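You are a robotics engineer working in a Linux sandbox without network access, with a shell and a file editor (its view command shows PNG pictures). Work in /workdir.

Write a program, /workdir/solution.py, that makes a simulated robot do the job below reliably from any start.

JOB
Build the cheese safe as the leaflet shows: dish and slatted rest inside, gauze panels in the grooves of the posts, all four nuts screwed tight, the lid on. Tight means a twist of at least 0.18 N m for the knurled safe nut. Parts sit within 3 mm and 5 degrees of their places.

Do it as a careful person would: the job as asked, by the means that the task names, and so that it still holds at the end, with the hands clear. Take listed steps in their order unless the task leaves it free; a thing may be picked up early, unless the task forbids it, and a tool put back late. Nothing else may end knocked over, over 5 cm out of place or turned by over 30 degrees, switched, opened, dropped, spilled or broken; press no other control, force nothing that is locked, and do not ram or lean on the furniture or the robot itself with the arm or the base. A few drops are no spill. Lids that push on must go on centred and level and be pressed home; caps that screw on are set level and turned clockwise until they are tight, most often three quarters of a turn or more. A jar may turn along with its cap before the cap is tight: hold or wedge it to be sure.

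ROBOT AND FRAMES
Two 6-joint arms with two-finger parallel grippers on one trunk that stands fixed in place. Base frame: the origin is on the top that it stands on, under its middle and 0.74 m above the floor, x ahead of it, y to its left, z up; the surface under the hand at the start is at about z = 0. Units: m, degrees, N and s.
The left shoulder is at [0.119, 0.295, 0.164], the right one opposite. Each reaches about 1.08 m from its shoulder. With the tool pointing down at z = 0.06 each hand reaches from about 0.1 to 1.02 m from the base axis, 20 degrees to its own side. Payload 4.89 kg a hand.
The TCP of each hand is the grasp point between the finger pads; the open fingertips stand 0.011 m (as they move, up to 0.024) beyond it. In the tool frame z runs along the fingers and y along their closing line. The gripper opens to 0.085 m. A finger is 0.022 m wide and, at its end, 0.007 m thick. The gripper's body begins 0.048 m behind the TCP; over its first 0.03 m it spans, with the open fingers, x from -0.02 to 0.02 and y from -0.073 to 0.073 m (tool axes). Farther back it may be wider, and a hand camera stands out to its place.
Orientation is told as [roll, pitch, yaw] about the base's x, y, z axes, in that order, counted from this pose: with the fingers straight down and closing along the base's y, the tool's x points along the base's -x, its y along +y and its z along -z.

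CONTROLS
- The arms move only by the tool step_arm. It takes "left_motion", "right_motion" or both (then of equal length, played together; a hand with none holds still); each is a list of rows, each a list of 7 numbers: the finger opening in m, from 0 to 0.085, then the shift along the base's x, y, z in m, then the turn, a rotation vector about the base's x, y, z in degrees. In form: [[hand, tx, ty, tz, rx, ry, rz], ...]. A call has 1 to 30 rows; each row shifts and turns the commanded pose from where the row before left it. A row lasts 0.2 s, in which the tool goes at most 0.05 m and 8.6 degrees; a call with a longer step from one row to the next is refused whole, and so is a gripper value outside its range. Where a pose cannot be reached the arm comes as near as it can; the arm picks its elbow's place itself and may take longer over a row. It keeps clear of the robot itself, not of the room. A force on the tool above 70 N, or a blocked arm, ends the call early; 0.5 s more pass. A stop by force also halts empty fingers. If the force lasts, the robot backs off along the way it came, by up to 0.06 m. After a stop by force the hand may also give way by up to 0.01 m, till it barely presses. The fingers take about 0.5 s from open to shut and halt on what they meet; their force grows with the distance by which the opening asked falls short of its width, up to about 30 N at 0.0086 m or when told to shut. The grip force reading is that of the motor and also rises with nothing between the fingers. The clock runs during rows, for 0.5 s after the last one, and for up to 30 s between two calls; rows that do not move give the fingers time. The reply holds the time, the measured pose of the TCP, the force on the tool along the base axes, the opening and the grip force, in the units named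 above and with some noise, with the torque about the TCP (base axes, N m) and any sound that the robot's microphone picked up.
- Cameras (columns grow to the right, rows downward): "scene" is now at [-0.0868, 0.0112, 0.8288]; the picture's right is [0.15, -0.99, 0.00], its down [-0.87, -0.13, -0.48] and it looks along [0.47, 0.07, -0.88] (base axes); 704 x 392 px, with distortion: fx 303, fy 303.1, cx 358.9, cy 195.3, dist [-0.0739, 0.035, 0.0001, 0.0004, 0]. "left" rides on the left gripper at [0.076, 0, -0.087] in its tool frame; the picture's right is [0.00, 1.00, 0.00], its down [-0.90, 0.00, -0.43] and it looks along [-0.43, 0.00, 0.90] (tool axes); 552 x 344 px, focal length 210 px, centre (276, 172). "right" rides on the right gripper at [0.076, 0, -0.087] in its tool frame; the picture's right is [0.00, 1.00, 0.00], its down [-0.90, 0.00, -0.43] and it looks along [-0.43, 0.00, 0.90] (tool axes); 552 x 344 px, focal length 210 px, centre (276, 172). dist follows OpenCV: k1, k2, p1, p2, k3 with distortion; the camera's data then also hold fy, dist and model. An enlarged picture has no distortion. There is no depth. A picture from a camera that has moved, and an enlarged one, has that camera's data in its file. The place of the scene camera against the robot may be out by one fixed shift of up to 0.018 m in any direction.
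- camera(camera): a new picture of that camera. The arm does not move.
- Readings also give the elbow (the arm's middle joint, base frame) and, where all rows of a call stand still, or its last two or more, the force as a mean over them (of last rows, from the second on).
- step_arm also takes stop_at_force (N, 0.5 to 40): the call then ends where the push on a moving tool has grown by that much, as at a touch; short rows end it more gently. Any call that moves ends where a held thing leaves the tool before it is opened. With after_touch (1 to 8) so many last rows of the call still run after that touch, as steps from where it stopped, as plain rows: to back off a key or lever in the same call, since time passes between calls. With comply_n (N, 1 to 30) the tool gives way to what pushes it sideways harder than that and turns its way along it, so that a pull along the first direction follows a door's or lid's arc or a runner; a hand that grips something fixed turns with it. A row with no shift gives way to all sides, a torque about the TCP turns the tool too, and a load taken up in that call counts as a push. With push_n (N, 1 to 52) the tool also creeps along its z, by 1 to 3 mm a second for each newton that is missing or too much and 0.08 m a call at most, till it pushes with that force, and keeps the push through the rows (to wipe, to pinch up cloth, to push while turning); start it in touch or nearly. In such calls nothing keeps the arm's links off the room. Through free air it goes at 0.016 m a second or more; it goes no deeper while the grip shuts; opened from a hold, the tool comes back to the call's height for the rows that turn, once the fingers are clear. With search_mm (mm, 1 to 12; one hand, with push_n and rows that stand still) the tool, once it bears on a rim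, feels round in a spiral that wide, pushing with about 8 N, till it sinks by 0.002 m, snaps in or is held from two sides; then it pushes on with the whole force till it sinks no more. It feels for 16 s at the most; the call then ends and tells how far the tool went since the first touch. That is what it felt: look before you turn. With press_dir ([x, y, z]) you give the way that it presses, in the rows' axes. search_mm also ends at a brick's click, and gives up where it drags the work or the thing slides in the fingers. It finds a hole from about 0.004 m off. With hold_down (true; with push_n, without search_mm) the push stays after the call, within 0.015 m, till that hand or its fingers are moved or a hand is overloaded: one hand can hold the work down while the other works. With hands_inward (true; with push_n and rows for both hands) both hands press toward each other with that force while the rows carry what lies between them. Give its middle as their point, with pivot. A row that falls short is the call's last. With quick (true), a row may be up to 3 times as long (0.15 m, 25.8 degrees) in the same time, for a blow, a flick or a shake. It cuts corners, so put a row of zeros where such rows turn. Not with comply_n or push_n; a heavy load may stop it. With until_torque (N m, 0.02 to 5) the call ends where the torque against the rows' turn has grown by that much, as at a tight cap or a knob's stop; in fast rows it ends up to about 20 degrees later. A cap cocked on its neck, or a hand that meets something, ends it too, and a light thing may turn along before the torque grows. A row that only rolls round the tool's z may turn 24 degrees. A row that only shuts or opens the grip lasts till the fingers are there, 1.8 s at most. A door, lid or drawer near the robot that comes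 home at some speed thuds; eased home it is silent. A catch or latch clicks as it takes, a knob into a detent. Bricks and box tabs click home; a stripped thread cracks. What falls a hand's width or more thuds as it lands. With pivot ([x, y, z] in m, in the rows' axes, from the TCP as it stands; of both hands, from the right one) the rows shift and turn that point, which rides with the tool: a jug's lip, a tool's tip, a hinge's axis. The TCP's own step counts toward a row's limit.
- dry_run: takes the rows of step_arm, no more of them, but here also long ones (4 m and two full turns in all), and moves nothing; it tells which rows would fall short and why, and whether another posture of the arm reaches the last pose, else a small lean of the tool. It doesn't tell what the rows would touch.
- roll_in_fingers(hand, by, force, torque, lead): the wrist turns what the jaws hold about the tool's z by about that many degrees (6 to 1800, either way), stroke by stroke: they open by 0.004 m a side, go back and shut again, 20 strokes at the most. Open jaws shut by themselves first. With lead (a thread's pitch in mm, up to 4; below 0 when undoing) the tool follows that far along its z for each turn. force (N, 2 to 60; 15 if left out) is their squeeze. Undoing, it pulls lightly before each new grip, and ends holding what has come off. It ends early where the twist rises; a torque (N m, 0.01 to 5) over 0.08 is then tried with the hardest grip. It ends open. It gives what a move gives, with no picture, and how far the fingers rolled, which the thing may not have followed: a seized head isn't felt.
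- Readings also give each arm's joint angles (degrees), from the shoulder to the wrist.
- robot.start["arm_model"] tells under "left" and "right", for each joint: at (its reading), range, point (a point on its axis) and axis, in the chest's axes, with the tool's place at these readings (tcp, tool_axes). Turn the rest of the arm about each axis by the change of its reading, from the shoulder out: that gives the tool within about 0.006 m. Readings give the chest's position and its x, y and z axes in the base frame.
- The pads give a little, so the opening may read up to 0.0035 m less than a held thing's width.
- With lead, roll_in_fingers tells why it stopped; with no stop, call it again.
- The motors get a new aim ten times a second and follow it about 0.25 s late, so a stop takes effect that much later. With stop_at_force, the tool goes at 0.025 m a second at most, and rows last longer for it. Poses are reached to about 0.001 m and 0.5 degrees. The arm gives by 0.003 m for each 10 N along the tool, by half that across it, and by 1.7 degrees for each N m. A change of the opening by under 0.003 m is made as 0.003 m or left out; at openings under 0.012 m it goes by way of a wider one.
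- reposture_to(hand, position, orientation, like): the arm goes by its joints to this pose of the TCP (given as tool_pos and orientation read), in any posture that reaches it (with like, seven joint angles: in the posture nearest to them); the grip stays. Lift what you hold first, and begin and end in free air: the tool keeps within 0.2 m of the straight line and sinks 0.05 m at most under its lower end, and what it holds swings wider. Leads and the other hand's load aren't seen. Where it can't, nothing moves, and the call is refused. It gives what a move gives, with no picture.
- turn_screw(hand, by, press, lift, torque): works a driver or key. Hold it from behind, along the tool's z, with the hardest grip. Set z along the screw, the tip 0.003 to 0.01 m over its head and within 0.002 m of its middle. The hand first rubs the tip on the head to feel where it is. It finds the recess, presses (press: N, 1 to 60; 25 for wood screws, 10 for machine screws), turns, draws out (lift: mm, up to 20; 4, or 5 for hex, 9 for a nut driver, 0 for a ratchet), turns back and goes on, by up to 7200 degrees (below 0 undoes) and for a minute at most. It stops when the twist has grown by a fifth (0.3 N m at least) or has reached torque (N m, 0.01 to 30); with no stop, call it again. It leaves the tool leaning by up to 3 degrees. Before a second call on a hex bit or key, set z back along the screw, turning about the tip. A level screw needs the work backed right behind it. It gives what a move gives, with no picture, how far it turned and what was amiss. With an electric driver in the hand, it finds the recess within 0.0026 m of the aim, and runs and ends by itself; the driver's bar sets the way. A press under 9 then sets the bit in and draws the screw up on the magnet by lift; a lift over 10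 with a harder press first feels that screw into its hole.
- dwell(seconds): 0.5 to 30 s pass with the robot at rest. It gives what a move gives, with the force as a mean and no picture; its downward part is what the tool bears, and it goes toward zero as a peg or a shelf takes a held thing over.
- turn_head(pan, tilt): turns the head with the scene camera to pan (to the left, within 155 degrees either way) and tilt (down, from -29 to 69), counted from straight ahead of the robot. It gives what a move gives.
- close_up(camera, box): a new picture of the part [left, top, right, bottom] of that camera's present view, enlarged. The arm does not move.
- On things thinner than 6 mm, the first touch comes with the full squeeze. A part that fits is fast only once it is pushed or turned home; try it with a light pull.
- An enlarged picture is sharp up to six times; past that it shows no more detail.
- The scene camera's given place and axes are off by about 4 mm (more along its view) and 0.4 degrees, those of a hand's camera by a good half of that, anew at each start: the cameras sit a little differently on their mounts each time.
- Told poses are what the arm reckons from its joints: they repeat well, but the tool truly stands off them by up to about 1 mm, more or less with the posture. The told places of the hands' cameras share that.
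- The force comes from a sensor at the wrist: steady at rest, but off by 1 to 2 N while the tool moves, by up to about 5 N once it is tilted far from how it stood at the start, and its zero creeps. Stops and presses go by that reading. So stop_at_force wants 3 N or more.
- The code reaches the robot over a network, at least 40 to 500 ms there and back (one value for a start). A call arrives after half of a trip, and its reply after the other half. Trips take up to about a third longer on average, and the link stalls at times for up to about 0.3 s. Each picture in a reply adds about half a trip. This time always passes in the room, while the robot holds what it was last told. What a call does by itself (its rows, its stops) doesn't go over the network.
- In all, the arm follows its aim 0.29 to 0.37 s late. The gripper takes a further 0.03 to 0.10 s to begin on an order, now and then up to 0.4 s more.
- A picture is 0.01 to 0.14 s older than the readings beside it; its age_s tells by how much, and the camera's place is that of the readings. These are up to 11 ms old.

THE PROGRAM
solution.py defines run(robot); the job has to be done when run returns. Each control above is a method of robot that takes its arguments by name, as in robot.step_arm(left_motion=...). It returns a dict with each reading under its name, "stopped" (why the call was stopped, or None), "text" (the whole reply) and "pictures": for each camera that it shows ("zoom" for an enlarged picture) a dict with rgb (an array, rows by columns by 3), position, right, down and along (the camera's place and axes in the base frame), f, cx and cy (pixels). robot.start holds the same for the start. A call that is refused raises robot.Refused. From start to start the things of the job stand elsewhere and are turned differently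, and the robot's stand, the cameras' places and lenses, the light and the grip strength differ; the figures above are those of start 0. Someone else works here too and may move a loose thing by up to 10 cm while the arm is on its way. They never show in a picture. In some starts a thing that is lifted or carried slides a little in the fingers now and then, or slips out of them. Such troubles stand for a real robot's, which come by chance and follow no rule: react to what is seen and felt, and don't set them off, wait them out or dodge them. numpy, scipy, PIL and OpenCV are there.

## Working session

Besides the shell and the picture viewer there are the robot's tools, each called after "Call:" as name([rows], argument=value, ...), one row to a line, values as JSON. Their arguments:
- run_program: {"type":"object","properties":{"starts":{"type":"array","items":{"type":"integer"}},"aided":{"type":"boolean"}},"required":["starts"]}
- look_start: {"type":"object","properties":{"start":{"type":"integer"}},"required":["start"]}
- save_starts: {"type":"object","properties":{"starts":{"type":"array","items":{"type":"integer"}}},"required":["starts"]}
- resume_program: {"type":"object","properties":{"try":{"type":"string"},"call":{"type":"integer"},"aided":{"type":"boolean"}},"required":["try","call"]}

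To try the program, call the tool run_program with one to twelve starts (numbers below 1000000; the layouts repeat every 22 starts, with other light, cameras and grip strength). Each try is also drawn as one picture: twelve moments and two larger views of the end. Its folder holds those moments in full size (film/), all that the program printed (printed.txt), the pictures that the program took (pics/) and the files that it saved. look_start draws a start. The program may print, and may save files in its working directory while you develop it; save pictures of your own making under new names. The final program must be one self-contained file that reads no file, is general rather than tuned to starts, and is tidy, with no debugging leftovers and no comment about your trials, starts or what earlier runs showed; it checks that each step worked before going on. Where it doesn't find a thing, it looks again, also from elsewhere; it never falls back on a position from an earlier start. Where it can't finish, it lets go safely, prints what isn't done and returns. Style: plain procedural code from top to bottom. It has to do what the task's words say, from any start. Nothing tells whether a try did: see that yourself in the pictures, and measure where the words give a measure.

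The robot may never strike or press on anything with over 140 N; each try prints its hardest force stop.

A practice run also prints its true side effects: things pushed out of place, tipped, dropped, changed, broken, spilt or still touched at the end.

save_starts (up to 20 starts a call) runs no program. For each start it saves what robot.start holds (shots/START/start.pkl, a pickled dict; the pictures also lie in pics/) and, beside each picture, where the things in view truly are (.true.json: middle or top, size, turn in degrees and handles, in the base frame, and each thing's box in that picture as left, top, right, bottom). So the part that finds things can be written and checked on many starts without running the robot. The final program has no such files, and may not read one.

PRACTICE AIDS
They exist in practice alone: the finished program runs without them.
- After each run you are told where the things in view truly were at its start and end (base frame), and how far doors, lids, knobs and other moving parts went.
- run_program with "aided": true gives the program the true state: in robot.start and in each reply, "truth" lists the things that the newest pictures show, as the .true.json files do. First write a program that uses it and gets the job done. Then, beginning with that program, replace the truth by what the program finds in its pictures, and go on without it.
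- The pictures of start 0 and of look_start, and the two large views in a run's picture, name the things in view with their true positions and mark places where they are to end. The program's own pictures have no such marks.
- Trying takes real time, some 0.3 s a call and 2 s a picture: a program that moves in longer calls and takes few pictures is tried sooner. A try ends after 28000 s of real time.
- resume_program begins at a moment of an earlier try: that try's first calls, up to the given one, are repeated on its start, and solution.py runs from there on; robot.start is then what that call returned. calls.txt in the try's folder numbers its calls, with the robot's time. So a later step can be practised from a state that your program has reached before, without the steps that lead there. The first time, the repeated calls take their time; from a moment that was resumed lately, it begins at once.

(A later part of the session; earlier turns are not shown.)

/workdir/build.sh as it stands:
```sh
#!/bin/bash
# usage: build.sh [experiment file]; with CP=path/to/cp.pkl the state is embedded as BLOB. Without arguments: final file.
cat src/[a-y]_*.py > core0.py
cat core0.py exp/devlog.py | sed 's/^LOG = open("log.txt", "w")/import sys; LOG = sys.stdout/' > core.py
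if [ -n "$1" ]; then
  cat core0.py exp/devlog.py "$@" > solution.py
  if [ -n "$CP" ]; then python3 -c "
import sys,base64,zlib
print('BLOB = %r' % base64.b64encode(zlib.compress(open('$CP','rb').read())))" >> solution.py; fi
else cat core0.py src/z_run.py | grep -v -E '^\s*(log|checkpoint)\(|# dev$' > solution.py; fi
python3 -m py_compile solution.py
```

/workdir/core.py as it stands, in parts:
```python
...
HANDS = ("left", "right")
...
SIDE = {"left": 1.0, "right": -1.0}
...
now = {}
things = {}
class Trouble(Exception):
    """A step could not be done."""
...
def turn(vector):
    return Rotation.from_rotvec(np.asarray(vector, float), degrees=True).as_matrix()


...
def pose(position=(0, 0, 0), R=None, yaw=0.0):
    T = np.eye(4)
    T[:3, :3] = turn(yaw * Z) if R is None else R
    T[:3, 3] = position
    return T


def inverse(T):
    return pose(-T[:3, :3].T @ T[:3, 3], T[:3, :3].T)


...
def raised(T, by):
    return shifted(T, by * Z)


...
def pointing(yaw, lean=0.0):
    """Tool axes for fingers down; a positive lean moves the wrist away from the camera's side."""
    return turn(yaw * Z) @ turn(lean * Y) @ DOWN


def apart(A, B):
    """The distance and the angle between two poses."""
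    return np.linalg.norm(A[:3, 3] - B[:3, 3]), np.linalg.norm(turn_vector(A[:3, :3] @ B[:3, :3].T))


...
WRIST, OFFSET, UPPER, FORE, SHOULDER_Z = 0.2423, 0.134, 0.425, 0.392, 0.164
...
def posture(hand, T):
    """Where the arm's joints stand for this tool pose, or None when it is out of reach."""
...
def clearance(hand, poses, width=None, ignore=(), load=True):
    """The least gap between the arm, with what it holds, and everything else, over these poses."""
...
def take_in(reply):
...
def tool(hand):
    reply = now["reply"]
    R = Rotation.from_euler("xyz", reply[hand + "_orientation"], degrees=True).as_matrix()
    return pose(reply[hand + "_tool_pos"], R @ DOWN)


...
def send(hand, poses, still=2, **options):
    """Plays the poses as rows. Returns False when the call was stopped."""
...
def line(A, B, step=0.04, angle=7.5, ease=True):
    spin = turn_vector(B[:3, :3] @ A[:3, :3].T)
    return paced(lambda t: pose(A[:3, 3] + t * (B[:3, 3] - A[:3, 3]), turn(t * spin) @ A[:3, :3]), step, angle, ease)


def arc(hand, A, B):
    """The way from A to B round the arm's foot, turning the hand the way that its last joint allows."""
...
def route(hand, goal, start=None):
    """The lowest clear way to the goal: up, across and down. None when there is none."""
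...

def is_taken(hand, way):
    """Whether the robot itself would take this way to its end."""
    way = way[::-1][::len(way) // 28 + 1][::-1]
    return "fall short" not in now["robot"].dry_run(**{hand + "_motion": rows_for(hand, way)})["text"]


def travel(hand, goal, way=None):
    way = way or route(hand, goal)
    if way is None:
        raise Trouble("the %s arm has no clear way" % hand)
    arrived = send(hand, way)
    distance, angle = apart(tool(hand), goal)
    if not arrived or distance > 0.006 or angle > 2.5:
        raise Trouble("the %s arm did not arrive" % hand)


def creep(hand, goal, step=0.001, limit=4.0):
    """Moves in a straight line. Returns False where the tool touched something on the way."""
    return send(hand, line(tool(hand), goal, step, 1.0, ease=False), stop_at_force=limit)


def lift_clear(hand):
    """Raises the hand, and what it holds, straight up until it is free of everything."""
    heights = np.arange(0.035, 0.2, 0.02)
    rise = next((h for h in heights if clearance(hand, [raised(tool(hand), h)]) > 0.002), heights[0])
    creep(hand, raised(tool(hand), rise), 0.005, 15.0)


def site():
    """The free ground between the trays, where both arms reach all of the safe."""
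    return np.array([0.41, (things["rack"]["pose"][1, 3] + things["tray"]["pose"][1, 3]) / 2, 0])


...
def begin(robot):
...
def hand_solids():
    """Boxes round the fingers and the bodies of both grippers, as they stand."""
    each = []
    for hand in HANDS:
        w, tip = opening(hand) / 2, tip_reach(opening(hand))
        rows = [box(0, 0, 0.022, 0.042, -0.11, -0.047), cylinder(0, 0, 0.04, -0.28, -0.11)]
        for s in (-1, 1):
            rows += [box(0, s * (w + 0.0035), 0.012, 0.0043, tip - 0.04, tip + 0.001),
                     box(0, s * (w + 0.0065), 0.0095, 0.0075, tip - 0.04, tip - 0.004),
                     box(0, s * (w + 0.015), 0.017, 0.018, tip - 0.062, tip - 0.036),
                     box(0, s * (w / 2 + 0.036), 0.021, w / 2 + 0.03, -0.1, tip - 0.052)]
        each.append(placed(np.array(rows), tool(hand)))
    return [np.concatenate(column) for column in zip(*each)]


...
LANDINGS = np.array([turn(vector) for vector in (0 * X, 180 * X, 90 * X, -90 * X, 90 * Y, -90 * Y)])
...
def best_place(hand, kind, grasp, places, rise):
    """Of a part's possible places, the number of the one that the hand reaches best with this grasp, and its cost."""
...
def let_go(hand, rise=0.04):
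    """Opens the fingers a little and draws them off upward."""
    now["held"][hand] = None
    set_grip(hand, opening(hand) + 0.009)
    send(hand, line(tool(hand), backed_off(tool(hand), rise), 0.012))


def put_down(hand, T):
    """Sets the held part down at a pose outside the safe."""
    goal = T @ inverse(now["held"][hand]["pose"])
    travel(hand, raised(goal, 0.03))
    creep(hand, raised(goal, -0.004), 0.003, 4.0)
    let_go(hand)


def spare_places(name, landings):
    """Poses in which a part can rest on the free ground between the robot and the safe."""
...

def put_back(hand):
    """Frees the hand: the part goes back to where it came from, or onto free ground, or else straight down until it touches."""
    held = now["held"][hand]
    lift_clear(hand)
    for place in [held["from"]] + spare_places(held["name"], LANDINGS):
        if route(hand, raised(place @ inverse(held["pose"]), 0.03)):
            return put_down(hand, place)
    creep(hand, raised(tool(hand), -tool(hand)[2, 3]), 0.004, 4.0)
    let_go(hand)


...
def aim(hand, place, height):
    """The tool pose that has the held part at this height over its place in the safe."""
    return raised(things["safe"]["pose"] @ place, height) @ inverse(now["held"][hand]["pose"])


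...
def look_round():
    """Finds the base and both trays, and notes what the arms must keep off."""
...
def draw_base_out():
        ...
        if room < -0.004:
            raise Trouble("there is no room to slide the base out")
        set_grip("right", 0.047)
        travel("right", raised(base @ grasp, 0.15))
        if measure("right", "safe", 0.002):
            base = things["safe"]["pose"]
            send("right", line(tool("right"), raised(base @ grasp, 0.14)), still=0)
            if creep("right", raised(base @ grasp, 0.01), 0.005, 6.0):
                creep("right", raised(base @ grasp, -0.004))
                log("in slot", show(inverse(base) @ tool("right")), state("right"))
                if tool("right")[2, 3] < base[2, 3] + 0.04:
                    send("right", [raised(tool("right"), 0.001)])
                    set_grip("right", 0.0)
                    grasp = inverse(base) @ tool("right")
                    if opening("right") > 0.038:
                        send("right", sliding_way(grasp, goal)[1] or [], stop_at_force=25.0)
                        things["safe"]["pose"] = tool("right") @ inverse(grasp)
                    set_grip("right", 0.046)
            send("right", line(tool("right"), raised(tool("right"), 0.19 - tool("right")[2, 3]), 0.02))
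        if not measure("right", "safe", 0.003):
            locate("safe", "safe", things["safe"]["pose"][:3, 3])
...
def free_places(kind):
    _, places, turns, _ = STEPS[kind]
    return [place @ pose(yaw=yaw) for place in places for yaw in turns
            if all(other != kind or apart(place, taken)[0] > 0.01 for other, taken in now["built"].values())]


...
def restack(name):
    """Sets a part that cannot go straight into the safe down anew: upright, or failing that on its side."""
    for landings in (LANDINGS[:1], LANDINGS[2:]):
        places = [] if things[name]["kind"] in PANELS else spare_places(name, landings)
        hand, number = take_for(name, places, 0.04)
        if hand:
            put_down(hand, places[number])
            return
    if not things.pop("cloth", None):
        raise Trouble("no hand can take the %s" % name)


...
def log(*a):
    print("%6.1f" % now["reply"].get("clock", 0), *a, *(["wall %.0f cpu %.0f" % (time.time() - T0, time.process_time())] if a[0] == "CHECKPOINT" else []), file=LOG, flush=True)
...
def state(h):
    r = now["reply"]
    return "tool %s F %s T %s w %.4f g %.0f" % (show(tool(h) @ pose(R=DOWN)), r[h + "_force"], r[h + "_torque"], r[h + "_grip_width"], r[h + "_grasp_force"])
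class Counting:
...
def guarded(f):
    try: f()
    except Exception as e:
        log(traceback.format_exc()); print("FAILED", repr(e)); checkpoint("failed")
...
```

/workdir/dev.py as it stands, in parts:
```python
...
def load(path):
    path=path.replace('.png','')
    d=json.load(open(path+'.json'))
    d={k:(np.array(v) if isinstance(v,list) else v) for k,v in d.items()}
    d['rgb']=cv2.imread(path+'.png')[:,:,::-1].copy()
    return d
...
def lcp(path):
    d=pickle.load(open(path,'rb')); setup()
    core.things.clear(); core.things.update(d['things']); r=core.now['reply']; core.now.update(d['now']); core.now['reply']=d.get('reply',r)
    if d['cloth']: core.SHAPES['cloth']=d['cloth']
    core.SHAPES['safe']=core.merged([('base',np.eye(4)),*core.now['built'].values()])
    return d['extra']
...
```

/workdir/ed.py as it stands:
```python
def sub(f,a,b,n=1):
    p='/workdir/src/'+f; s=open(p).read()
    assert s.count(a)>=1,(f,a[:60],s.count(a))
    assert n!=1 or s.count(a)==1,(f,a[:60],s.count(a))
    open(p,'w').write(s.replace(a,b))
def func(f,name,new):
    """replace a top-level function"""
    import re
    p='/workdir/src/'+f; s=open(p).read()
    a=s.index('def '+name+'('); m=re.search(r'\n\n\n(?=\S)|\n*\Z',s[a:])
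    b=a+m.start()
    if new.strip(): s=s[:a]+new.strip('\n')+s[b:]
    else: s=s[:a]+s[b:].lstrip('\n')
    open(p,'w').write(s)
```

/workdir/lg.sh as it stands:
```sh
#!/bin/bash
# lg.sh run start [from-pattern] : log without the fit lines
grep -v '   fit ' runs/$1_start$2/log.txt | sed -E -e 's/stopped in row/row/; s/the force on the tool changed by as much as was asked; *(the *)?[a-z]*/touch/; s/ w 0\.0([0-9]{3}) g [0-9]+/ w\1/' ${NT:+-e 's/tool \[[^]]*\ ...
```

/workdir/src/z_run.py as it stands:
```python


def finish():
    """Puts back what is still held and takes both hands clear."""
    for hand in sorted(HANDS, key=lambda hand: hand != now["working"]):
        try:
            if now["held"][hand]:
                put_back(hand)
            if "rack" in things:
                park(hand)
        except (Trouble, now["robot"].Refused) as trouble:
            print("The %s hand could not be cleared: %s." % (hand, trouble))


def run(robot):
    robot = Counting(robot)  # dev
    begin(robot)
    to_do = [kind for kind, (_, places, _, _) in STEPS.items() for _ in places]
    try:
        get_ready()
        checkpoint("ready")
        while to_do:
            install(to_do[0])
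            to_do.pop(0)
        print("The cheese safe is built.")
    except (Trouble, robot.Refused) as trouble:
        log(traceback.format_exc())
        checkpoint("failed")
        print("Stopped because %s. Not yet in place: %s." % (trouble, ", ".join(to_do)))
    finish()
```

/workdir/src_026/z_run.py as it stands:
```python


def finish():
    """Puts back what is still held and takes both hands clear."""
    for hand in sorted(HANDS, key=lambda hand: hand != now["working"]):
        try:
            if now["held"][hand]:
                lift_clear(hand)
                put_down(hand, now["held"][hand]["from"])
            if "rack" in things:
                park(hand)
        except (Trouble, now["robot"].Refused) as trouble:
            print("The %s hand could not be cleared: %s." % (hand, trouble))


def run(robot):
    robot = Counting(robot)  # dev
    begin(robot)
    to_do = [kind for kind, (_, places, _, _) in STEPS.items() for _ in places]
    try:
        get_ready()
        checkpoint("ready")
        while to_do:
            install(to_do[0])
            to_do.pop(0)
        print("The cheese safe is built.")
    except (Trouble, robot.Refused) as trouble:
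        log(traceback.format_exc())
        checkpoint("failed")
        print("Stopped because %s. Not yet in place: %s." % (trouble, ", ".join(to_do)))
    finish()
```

```bash
cd /workdir && cat > t18.py <<'EOF'
from dev import *
import core as c
lcp('runs/027_start217/cp_124.pkl')
h='right'
held=c.now['held'][h]
places=c.free_places('nut'); P=[c.things['safe']['pose']@p for p in places]
goal=c.aim(h,places[29],0.0107+0.026)
for z in np.arange(0.1,0.5,0.12):
    A=c.raised(c.tool(h),max(z-c.tool(h)[2,3],0)); B=c.raised(goal,max(z-goal[2,3],0))
    w=c.arc(h,A,B); print('%.2f'%z, [round(c.clearance(h,[T])*1e3) for T in w])
print([round(c.posture(h,T)['roll']) if c.posture(h,T) else None for T in w])
print([round(c.clearance(h,[T])*1e3) for T in c.line(c.tool(h),c.raised(c.tool(h),0.4))])
print([round(c.clearance(h,[T])*1e3) for T in c.line(goal,c.raised(goal,0.3))])
print(c.state('left'))
for s in (209,218,219): print(s); os.system(f"W=170 ./lg.sh 027 {s} | tail -22 | grep -v option | tail -12")
EOF
python3 t18.py
```

```text
0.10 [48, 58, 70, 82, 80, 65, 54, 39, 5, -5, 14, 53, 45, 25, 26]
0.22 [17, 58, 87, 90, 95, 100, 86, 59, 33, 27, 37, 63, 54, 35, 33]
0.34 [21, 57, 86, 90, 95, 100, 102, 102, 102, 102, 102, 102, 102, 74, 58]Traceback (most recent call last):
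  File "/workdir/t18.py", line 10, in <module>
    w=c.arc(h,A,B); print('%.2f'%z, [round(c.clearance(h,[T])*1e3) for T in w])
                                                                            ^
TypeError: 'NoneType' object is not iterable
```

```bash
cd /workdir && grep -h -B2 -A1 'in slot' runs/027_start2*/log.txt | grep -v ' fit ' | sed -E 's/stopped in row/row/; s/the force on the tool changed by as much as was asked; *(the *)?[a-z]*/touch/' | cut -c1-260 | grep -v '^--' | head -40; grep -h HARD runs/02[67]_start*/log.txt | cut -c1-300
```

```text
  62.7 STOP row 15 (right hand): touch [190.1 104.0 36.8 | 0.0 0.1 -8.0] F [-0.5, 0.1, 0.2] T [-0.06, -0.08, 0.01] w 0.0472 g 0 
  62.7 in slot [-41.1 -0.2 36.0 | -180.0 -0.1 90.1] tool [190.1 104.0 36.8 | 0.0 0.1 -8.0] F [-0.5, 0.1, 0.2] T [-0.06, -0.08, 0.01] w 0.0472 g 0
  69.1 STOP row 16 (right hand): touch [206.9 14.3 36.7 | -0.1 0.2 -11.7] F [0.9, -0.1, 0.9] T [0.06, 0.13, 0.01] w 0.0472 g 0 
  69.1 in slot [-41.0 0.3 35.8 | -179.9 -0.2 90.3] tool [206.9 14.3 36.7 | -0.1 0.2 -11.7] F [0.9, -0.1, 0.9] T [0.06, 0.13, 0.01] w 0.0472 g 0
  77.3 STOP row 15 (right hand): touch [178.1 25.8 37.1 | -0.1 0.2 144.3] F [-0.5, 0.5, 1.3] T [-0.09, -0.06, 0.0] w 0.0471 g 0 
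  77.3 in slot [-40.8 -0.6 36.2 | 179.9 -0.2 -90.1] tool [178.1 25.8 37.1 | -0.1 0.2 144.3] F [-0.5, 0.5, 1.3] T [-0.09, -0.06, 0.0] w 0.0471 g 0
  64.7 STOP row 15 (right hand): touch [217.3 -13.4 36.6 | -0.2 0.4 25.6] F [-0.1, -0.4, 0.4] T [0.05, -0.01, 0.0] w 0.0467 g 0 
  64.7 in slot [-41.0 -0.2 36.3 | -179.9 -0.3 89.5] tool [217.3 -13.4 36.6 | -0.2 0.4 25.6] F [-0.1, -0.4, 0.4] T [0.05, -0.01, 0.0] w 0.0467 g 0
  71.7 STOP row 15 (right hand): touch [204.8 90.3 36.4 | 0.0 0.2 -8.8] F [-0.4, 0.0, 0.5] T [0.03, -0.05, -0.01] w 0.0473 g 0 
  71.7 in slot [-41.0 0.1 36.3 | -179.9 -0.1 89.9] tool [204.8 90.3 36.4 | 0.0 0.2 -8.8] F [-0.4, 0.0, 0.5] T [0.03, -0.05, -0.01] w 0.0473 g 0
  66.8 STOP row 15 (right hand): touch [152.0 -12.8 36.7 | 0.2 -0.1 93.8] F [0.1, 0.0, 0.7] T [0.05, 0.05, 0.0] w 0.0468 g 0 
  66.8 in slot [-41.1 0.1 36.1 | 179.8 0.1 -90.0] tool [152.0 -12.8 36.7 | 0.2 -0.1 93.8] F [0.1, 0.0, 0.7] T [0.05, 0.05, 0.0] w 0.0468 g 0
  52.5 drag room 0.011967394480481973
  72.6 in slot [-41.3 0.2 35.6 | -179.9 -0.2 89.8] tool [158.0 29.8 36.4 | -0.3 0.2 -12.4] F [-0.6, -1.2, 3.1] T [0.07, -0.06, -0.02] w 0.0474 g 0
  68.5 STOP HARD row 17 (right hand): the force on the tool passed its limit at 70 N (the readings are from after the stop); the commanded pose is now the measured one tool [150.8 -55.7 36.8 | -0.0 -0.4 89.2] F [0.5, -0.3, 0.2] T [0.05, 0.07, 0.0] w 0.0476 g 0
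  68.5 in slot [41.1 -0.1 35.6 | 179.9 0.3 90.1] tool [150.8 -55.7 36.8 | -0.0 -0.4 89.2] F [0.5, -0.3, 0.2] T [0.05, 0.07, 0.0] w 0.0476 g 0
  63.3 STOP row 16 (right hand): touch [187.5 95.6 36.6 | 0.1 0.0 -7.5] F [-0.6, 0.0, 0.9] T [0.0, -0.11, 0.02] w 0.0475 g 0 
  63.3 in slot [-41.9 0.1 36.0 | 179.8 0.1 89.8] tool [187.5 95.6 36.6 | 0.1 0.0 -7.5] F [-0.6, 0.0, 0.9] T [0.0, -0.11, 0.02] w 0.0475 g 0
  72.0 STOP row 17 (right hand): touch [254.8 -75.7 36.6 | 0.0 -0.1 65.3] F [0.1, 0.7, 0.6] T [-0.06, 0.02, -0.03] w 0.0471 g 0 
  72.0 in slot [41.8 0.2 36.0 | 180.0 0.0 89.9] tool [254.8 -75.7 36.6 | 0.0 -0.1 65.3] F [0.1, 0.7, 0.6] T [-0.06, 0.02, -0.03] w 0.0471 g 0
  71.9 STOP row 18 (right hand): touch [232.1 12.5 36.7 | -0.1 0.1 4.7] F [-0.8, 0.8, 1.6] T [-0.1, -0.09, -0.01] w 0.0473 g 0 
  71.9 in slot [-41.4 0.3 36.1 | -180.0 -0.1 89.6] tool [232.1 12.5 36.7 | -0.1 0.1 4.7] F [-0.8, 0.8, 1.6] T [-0.1, -0.09, -0.01] w 0.0473 g 0
  51.0 drag room 0.0159766391196047
  70.0 in slot [-41.6 -0.6 35.8 | -179.9 -0.4 90.2] tool [191.6 -53.3 36.5 | 0.0 0.4 -2.0] F [0.1, 0.3, 3.1] T [-0.14, 0.08, 0.01] w 0.0476 g 0
  68.5 STOP HARD stopped in row 17 (right hand): the force on the tool passed its limit at 70 N (the readings are from after the stop); the commanded pose is now the measured one tool [150.8 -55.7 36.8 | -0.0 -0.4 89.2] F [0.5, -0.3, 0.2] T [0.05, 0.07, 0.0] w 0.0476 g 0 
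```

```bash
cd /workdir && cat > /tmp/e1.py <<'EOF'
from ed import *
sub('c_arm.py','''def is_taken(hand, way):''','''def detour(hand, goal):
    """A way to the goal through a pose in the open, for where there is no plain one. None when there is none."""
    for pan, (reach, height) in itertools.product((0, -25, 25), ((0.42, 0.3), (0.34, 0.16))):
        between = pose(now["foot"][hand] + turn(pan * Z) @ (reach, -SIDE[hand] * OFFSET, height), pointing(pan))
        second = route(hand, goal, between)
        first = second and route(hand, between)
        if first:
            return first + second
    return None


def is_taken(hand, way):''')
sub('c_arm.py','''    way = way or route(hand, goal)
    if way is None:''','''    way = way or route(hand, goal) or detour(hand, goal)
    if way is None:''')
sub('c_arm.py','''def site():''','''def straighten(hand):
    """Brings an arm that stands with its shoulder or elbow turned over into the posture that all ways are planned for."""
    for pan, reach, height in itertools.product((0, 25, -25, 50), (0.36, 0.26), (0.42, 0.5)):
        p = posture(hand, tool(hand))
        if p and np.linalg.norm(p["elbow"] - now["reply"][hand + "_elbow"]) < 0.1:
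            return
        place = now["foot"][hand] + turn(pan * Z) @ (reach, -SIDE[hand] * OFFSET, height)
        like = [-SIDE[hand] * pan, 0, 0, 90, 90, 90, -SIDE[hand] * pan]
        try:
            take_in(now["robot"].reposture_to(hand=hand, position=place.tolist(), orientation=[0, 0, 0], like=like))
            log("repostured", pan, reach, height, now["reply"]["text"][:600])
        except now["robot"].Refused as refusal:
            print("The %s arm keeps its posture: %s" % (hand, refusal))
    raise Trouble("the %s arm stands turned over" % hand)


def site():''')
func('f_hand.py','put_down','')
func('f_hand.py','put_back','''
def put_down(hand, wanted=()):
    """Sets the held part down: at a wanted pose, or where it came from, or on free ground, or else right below."""
    held = now["held"][hand]
    for place in [*wanted, held["from"], *spare_places(held["name"], LANDINGS), None]:
        if place is None:
            creep(hand, raised(tool(hand), -tool(hand)[2, 3]), 0.004, 4.0)
            break
        goal = place @ inverse(held["pose"])
        way = clearance(hand, [raised(goal, 0.03)]) > 0 and (route(hand, raised(goal, 0.03)) or detour(hand, raised(goal, 0.03)))
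        if way:
            travel(hand, raised(goal, 0.03), way)
            creep(hand, raised(goal, -0.004), 0.003, 4.0)
            break
    let_go(hand)
''')
sub('g_steps.py','''            put_down(hand, places[number])
            return''','''            return put_down(hand, [places[number]] + sorted(places, key=lambda place: apart(place, places[number])[1]))''')
sub('g_steps.py','''        put_back(hand)
    set_grip''','''        lift_clear(hand)
        put_down(hand)
    set_grip''')
sub('z_run.py','''                put_back(hand)''','''                lift_clear(hand)
                put_down(hand)''')
sub('g_steps.py','''                creep("right", raised(base @ grasp, -0.004))
''','''                creep("right", raised(base @ grasp, -0.0005))
''')
sub('g_steps.py','''                    send("right", [raised(tool("right"), 0.001)])
''','')
sub('g_steps.py','''    for hand in HANDS:
        send(hand, line(tool(hand), raised(tool(hand), 0.39''','''    for hand in HANDS:
        straighten(hand)
        send(hand, line(tool(hand), raised(tool(hand), 0.39''')
EOF
python3 /tmp/e1.py && ./build.sh src/z_run.py && cat > t18.py <<'EOF'
from dev import *
import core as c, time
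lcp('runs/027_start217/cp_124.pkl')
h='right'
places=c.free_places('nut')
goal=c.aim(h,places[29],0.0107+0.026)
t=time.time(); w=c.detour(h,goal); print(w and len(w), time.time()-t)
for s,n in ((207,163),(209,163),(218,162),(219,168)):
  lcp(f'runs/027_start{s}/cp_{n}.pkl')
  held=c.now['held'][h]; grasp=c.inverse(held['pose'])
  P=c.spare_places(held['name'],c.LANDINGS[2:])
  cost,k=c.best_place(h,'nut',grasp,P,0.04)
  goal=c.raised(P[k]@grasp,0.03)
  t=time.time(); w=c.detour(h,goal); print(s,w and len(w), time.time()-t)
for s in sorted(os.listdir('shots'),key=int):
    class Rb: pass
    r=Rb(); r.start=pickle.load(open(f'/workdir/shots/{s}/start.pkl','rb')); c.begin(r)
    print(s,[round(np.linalg.norm(c.posture(h,c.tool(h))['elbow']-r.start[h+'_elbow']),3) if c.posture(h,c.tool(h)) else None for h in c.HANDS],end='; ')
EOF
python3 t18.py; cat > exp/r1.py <<'EOF'
def run(robot):
    robot = Counting(robot)
    begin(robot)
    def body():
        look_round()
        log("done", now["reply"]["left_joint angles"])
    guarded(body)
EOF
./build.sh exp/r1.py
```

```text
18 0.15559816360473633
207 37 4.038498401641846
209 26 0.45636844635009766
218 None 0.05073428153991699
219 None 7.423028230667114
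0 [np.float64(0.007), np.float64(0.007)]; 1 [np.float64(0.007), np.float64(0.008)]; 2 [np.float64(0.007), np.float64(0.007)]; 3 [np.float64(0.007), np.float64(0.007)]; 4 [np.float64(0.007), np.float64(0.007)]; 5 [np.float64(0.007), np.float64(0.007)]; 6 [np.float64(0.007), np.float64(0.007)]; 7 [np.float64(0.007), np.float64(0.007)]; 8 [np.float64(0.007), np.float64(0.007)]; 9 [np.float64(0.007), np.float64(0.007)]; 10 [np.float64(0.007), np.float64(0.007)]; 11 [np.float64(0.007), np.float64(0.007)]; 12 [np.float64(0.007), np.float64(0.007)]; 13 [np.float64(0.007), np.float64(0.007)]; 14 [np.float64(0.007), np.float64(0.007)]; 15 [np.float64(0.007), np.float64(0.007)]; 16 [np.float64(0.007), np.float64(0.006)]; 17 [np.float64(0.007), np.float64(0.007)]; 18 [np.float64(0.007), np.float64(0.007)]; 19 [np.float64(0.008), np.float64(0.007)]; 20 [np.float64(0.006), np.float64(0.008)]; 21 [np.float64(0.007), np.float64(0.007)]; 22 [np.float64(0.007), np.float64(0.007)]; 23 [np.float64(0.007), np.float64(0.007)]; 24 [np.float64(0.008), np.float64(0.007)]; 25 [np.float64(0.007), np.float64(0.007)]; 26 [np.float64(0.007), np.float64(0.007)]; 27 [np.float64(0.007), np.float64(0.007)]; 28 [np.float64(0.007), np.float64(0.007)]; 29 [np.float64(0.007), np.float64(0.007)]; 30 [np.float64(0.007), np.float64(0.007)]; 31 [np.float64(0.007), np.float64(0.007)]; 32 [np.float64(0.007), np.float64(0.007)]; 33 [np.float64(0.007), np.float64(0.007)]; 34 [np.float64(0.007), np.float64(0.007)]; 35 [np.float64(0.007), np.float64(0.008)]; 36 [np.float64(0.007), np.float64(0.008)]; 37 [np.float64(0.007), np.float64(0.007)]; 38 [np.float64(0.007), np.float64(0.007)]; 39 [np.float64(0.007), np.float64(0.007)]; 202 [np.float64(0.69), np.float64(0.007)]; 215 [np.float64(0.006), np.float64(0.007)]; 
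```

Call:
run_program(starts=[202])

```text
start 202: the program ran to its end; ended at 20 s after 13 calls; force stops 0; side effects: none; picture: runs/029_start202/film.png
truly, at the start (base frame, m): cheese safe base middle [0.196, 0.146, 0.08], turned 82.0 degrees; grooved safe post middle [0.275, 0.534, 0.066], turned 90.0 degrees; grooved safe post middle [0.275, 0.468, 0.066], turned 90.0 degrees; grooved safe post middle [0.275, 0.402, 0.066], turned 90.0 degrees; grooved safe post middle [0.275, 0.336, 0.066], turned 90.0 degrees; long gauze panel middle [0.425, 0.435, 0.063], turned -90.0 degrees; long gauze panel middle [0.49, 0.435, 0.063], turned -90.0 degrees; short gauze panel middle [0.355, 0.504, 0.063], turned -90.0 degrees; short gauze panel middle [0.355, 0.366, 0.063], turned -90.0 degrees; little vinegar dish middle [0.618, 0.343, 0.018], turned 3.0 degrees; slatted cheese rest middle [0.632, 0.477, 0.03], turned 117.0 degrees; safe top frame middle [0.436, -0.235, 0.024], turned -90.0 degrees; cheese safe lid middle [0.292, -0.183, 0.03], turned -90.0 degrees; knurled safe nut middle [0.072, -0.177, 0.009], turned 142.0 degrees; knurled safe nut middle [0.265, -0.349, 0.017], turned -90.0 degrees; knurled safe nut middle [0.419, -0.089, 0.01], turned 127.0 degrees
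truly, at the end (base frame, m): cheese safe base middle [0.196, 0.146, 0.08], turned 82.0 degrees; grooved safe post middle [0.275, 0.534, 0.066], turned 90.0 degrees; grooved safe post middle [0.275, 0.468, 0.066], turned 90.0 degrees; grooved safe post middle [0.275, 0.402, 0.066], turned 90.0 degrees; grooved safe post middle [0.275, 0.336, 0.066], turned 90.0 degrees; long gauze panel middle [0.425, 0.435, 0.063], turned -90.0 degrees; long gauze panel middle [0.49, 0.435, 0.063], turned -90.0 degrees; short gauze panel middle [0.355, 0.504, 0.063], turned -90.0 degrees; short gauze panel middle [0.355, 0.366, 0.063], turned -90.0 degrees; little vinegar dish middle [0.618, 0.343, 0.018], turned 3.0 degrees; slatted cheese rest middle [0.632, 0.477, 0.03], turned 117.0 degrees; safe top frame middle [0.436, -0.235, 0.024], turned -90.0 degrees; cheese safe lid middle [0.292, -0.183, 0.03], turned -90.0 degrees; knurled safe nut middle [0.072, -0.177, 0.009], turned 142.0 degrees; knurled safe nut middle [0.265, -0.349, 0.017], turned -90.0 degrees; knurled safe nut middle [0.419, -0.089, 0.01], turned 127.0 degrees
```

```bash
cd /workdir && cat runs/029_start202/printed.txt; cut -c1-700 runs/029_start202/log.txt
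```

```text
   6.8 repostured 0 0.36 0.42 clock: 6.8
left_tool_pos: [0.4203, 0.286, 0.4197]
left_orientation: [-0.1, -0.1, 0.1]
left_force: [-0.3, -0.2, -0.4]
left_torque: [0.05, -0.02, 0.0]
left_grip_width: 0.0853
left_grasp_force: 0.0
left_joint angles: [0.0, -16.6, 0.0, 93.3, 76.7, 89.9, 0.1]
left_elbow: [-0.062, 0.4129, 0.5711]
right_tool_pos: [0.471, 0.0582, 0.2849]
right_orientation: [0.0, 0.0, 0.0]
right_force: [0.3, 0.2, -0.1]
right_torque: [-0.04, 0.07, 0.02]
right_grip_width: 0.0853
right_grasp_force: 0.0
right_joint angles: [37.1, 17.3, 0.0, 79.0, 96.3, 90.0, 37.1]
right_elbow: [0.1568, -0.338, 0.5701]
chest position: [0.00
  11.8    fit safe [196.6 146.9 1.0 | 0.0 -0.1 81.9] share 0.62 0.67 0.58 395 colour 1.00 zoom 1.0
  11.8    fit safe [186.2 147.6 -0.0 | -0.0 0.0 76.6] share 0.27 0.32 0.23 365 colour 0.99 zoom 1.0
  11.8    fit safe [206.7 145.1 0.2 | 0.0 -0.0 75.8] share 0.20 0.28 0.14 399 colour 0.99 zoom 1.0
  11.8    fit safe [196.4 145.7 3.2 | 0.0 -0.4 81.9] share 0.68 0.74 0.63 397 colour 1.00 zoom 2.3
  11.8    fit frame [440.1 -238.1 19.3 | -0.4 0.6 90.2] share 0.53 0.58 0.49 344 colour 1.00 zoom 1.0
  11.8    fit frame [196.9 141.3 18.5 | 0.1 -0.0 81.8] share 0.42 0.46 0.38 279 colour 0.99 zoom 1.0
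  11.8    fit frame [220.5 137.2 17.8 | -0.1 0.2 76.9] share 0.22 0.27 0.17 273 colour 0.89 zoom 1.0
  11.8    fit frame [438.3 -237.1 23.4 | -0.8 0.8 89.9] share 0.61 0.67 0.55 345 colour 1.00 zoom 4.6
  11.8    fit lid [294.5 -186.3 9.1 | -0.5 0.5 89.8] share 0.49 0.61 0.39 168 colour 0.97 zoom 1.0
  11.8    fit lid [307.7 -186.2 8.8 | -0.2 0.6 89.7] share 0.37 0.49 0.29 168 colour 0.91 zoom 1.0
  11.8    fit lid [285.8 -217.7 7.9 | 0.1 -0.1 -0.5] share 0.08 0.15 0.04 141 colour 0.86 zoom 1.0
  11.8    fit lid [293.2 -184.8 12.3 | -1.4 1.9 90.0] share 0.58 0.71 0.46 168 colour 1.00 zoom 5.0
  16.4    fit rack [377.8 434.3 1.2 | 0.0 -0.0 -0.2] share 0.55 0.63 0.49 1721 colour 0.93 zoom 1.0
  16.4    fit rack [378.5 410.8 0.1 | -0.0 -0.2 -0.1] share 0.24 0.38 0.16 1705 colour 0.77 zoom 1.0
  16.4    fit rack [378.2 450.7 0.0 | 0.1 -0.1 0.0] share 0.32 0.40 0.25 1712 colour 0.87 zoom 1.0
  16.4    fit rack [377.3 434.2 2.3 | 0.1 0.2 -0.1] share 0.63 0.69 0.57 1670 colour 0.96 zoom 2.2
  16.4    fit rest [630.9 476.5 5.8 | 0.3 0.3 116.7] share 0.58 0.62 0.54 363 colour 0.99 zoom 1.0
  16.4    fit rest [638.4 465.7 3.7 | -0.3 -0.5 117.6] share 0.27 0.45 0.17 368 colour 0.90 zoom 1.0
  16.4    fit rest [627.5 486.3 4.1 | -0.2 3.6 114.7] share 0.38 0.49 0.30 368 colour 0.86 zoom 1.0
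  16.4    fit rest [629.0 475.4 8.8 | 0.4 -0.2 117.0] share 0.74 0.81 0.68 360 colour 1.00 zoom 4.3
  16.4    fit dish [618.5 341.1 5.2 | -2.3 -7.9 0.5] share 0.54 0.59 0.49 133 colour 1.00 zoom 1.0
  16.4    fit dish [295.9 580.2 3.7 | 0.0 0.2 0.8] share 0.12 0.26 0.05 116 colour 1.00 zoom 1.0
  16.4    fit dish [378.2 579.8 3.5 | 0.0 -0.6 0.2] share 0.11 0.27 0.04 115 colour 1.00 zoom 1.0
  16.4    fit dish [617.2 342.1 5.4 | 0.4 0.3 0.3] share 0.69 0.77 0.61 133 colour 1.00 zoom 5.0
  16.4 done [0.1, -14.0, 0.0, 93.5, 69.3, 98.3, 2.2]
```

```bash
cd /workdir && cat > /tmp/e1.py <<'EOF'
from ed import *
sub('c_arm.py','''            log("repostured", pan, reach, height, now["reply"]["text"][:600])
        except now["robot"].Refused as refusal:
            print("The %s arm keeps its posture: %s" % (hand, refusal))
''','''        except now["robot"].Refused:
            continue
''')
EOF
python3 /tmp/e1.py && ./build.sh src/z_run.py && rm -rf src_030 && cp -r src src_030
```

```text
(no output)
```

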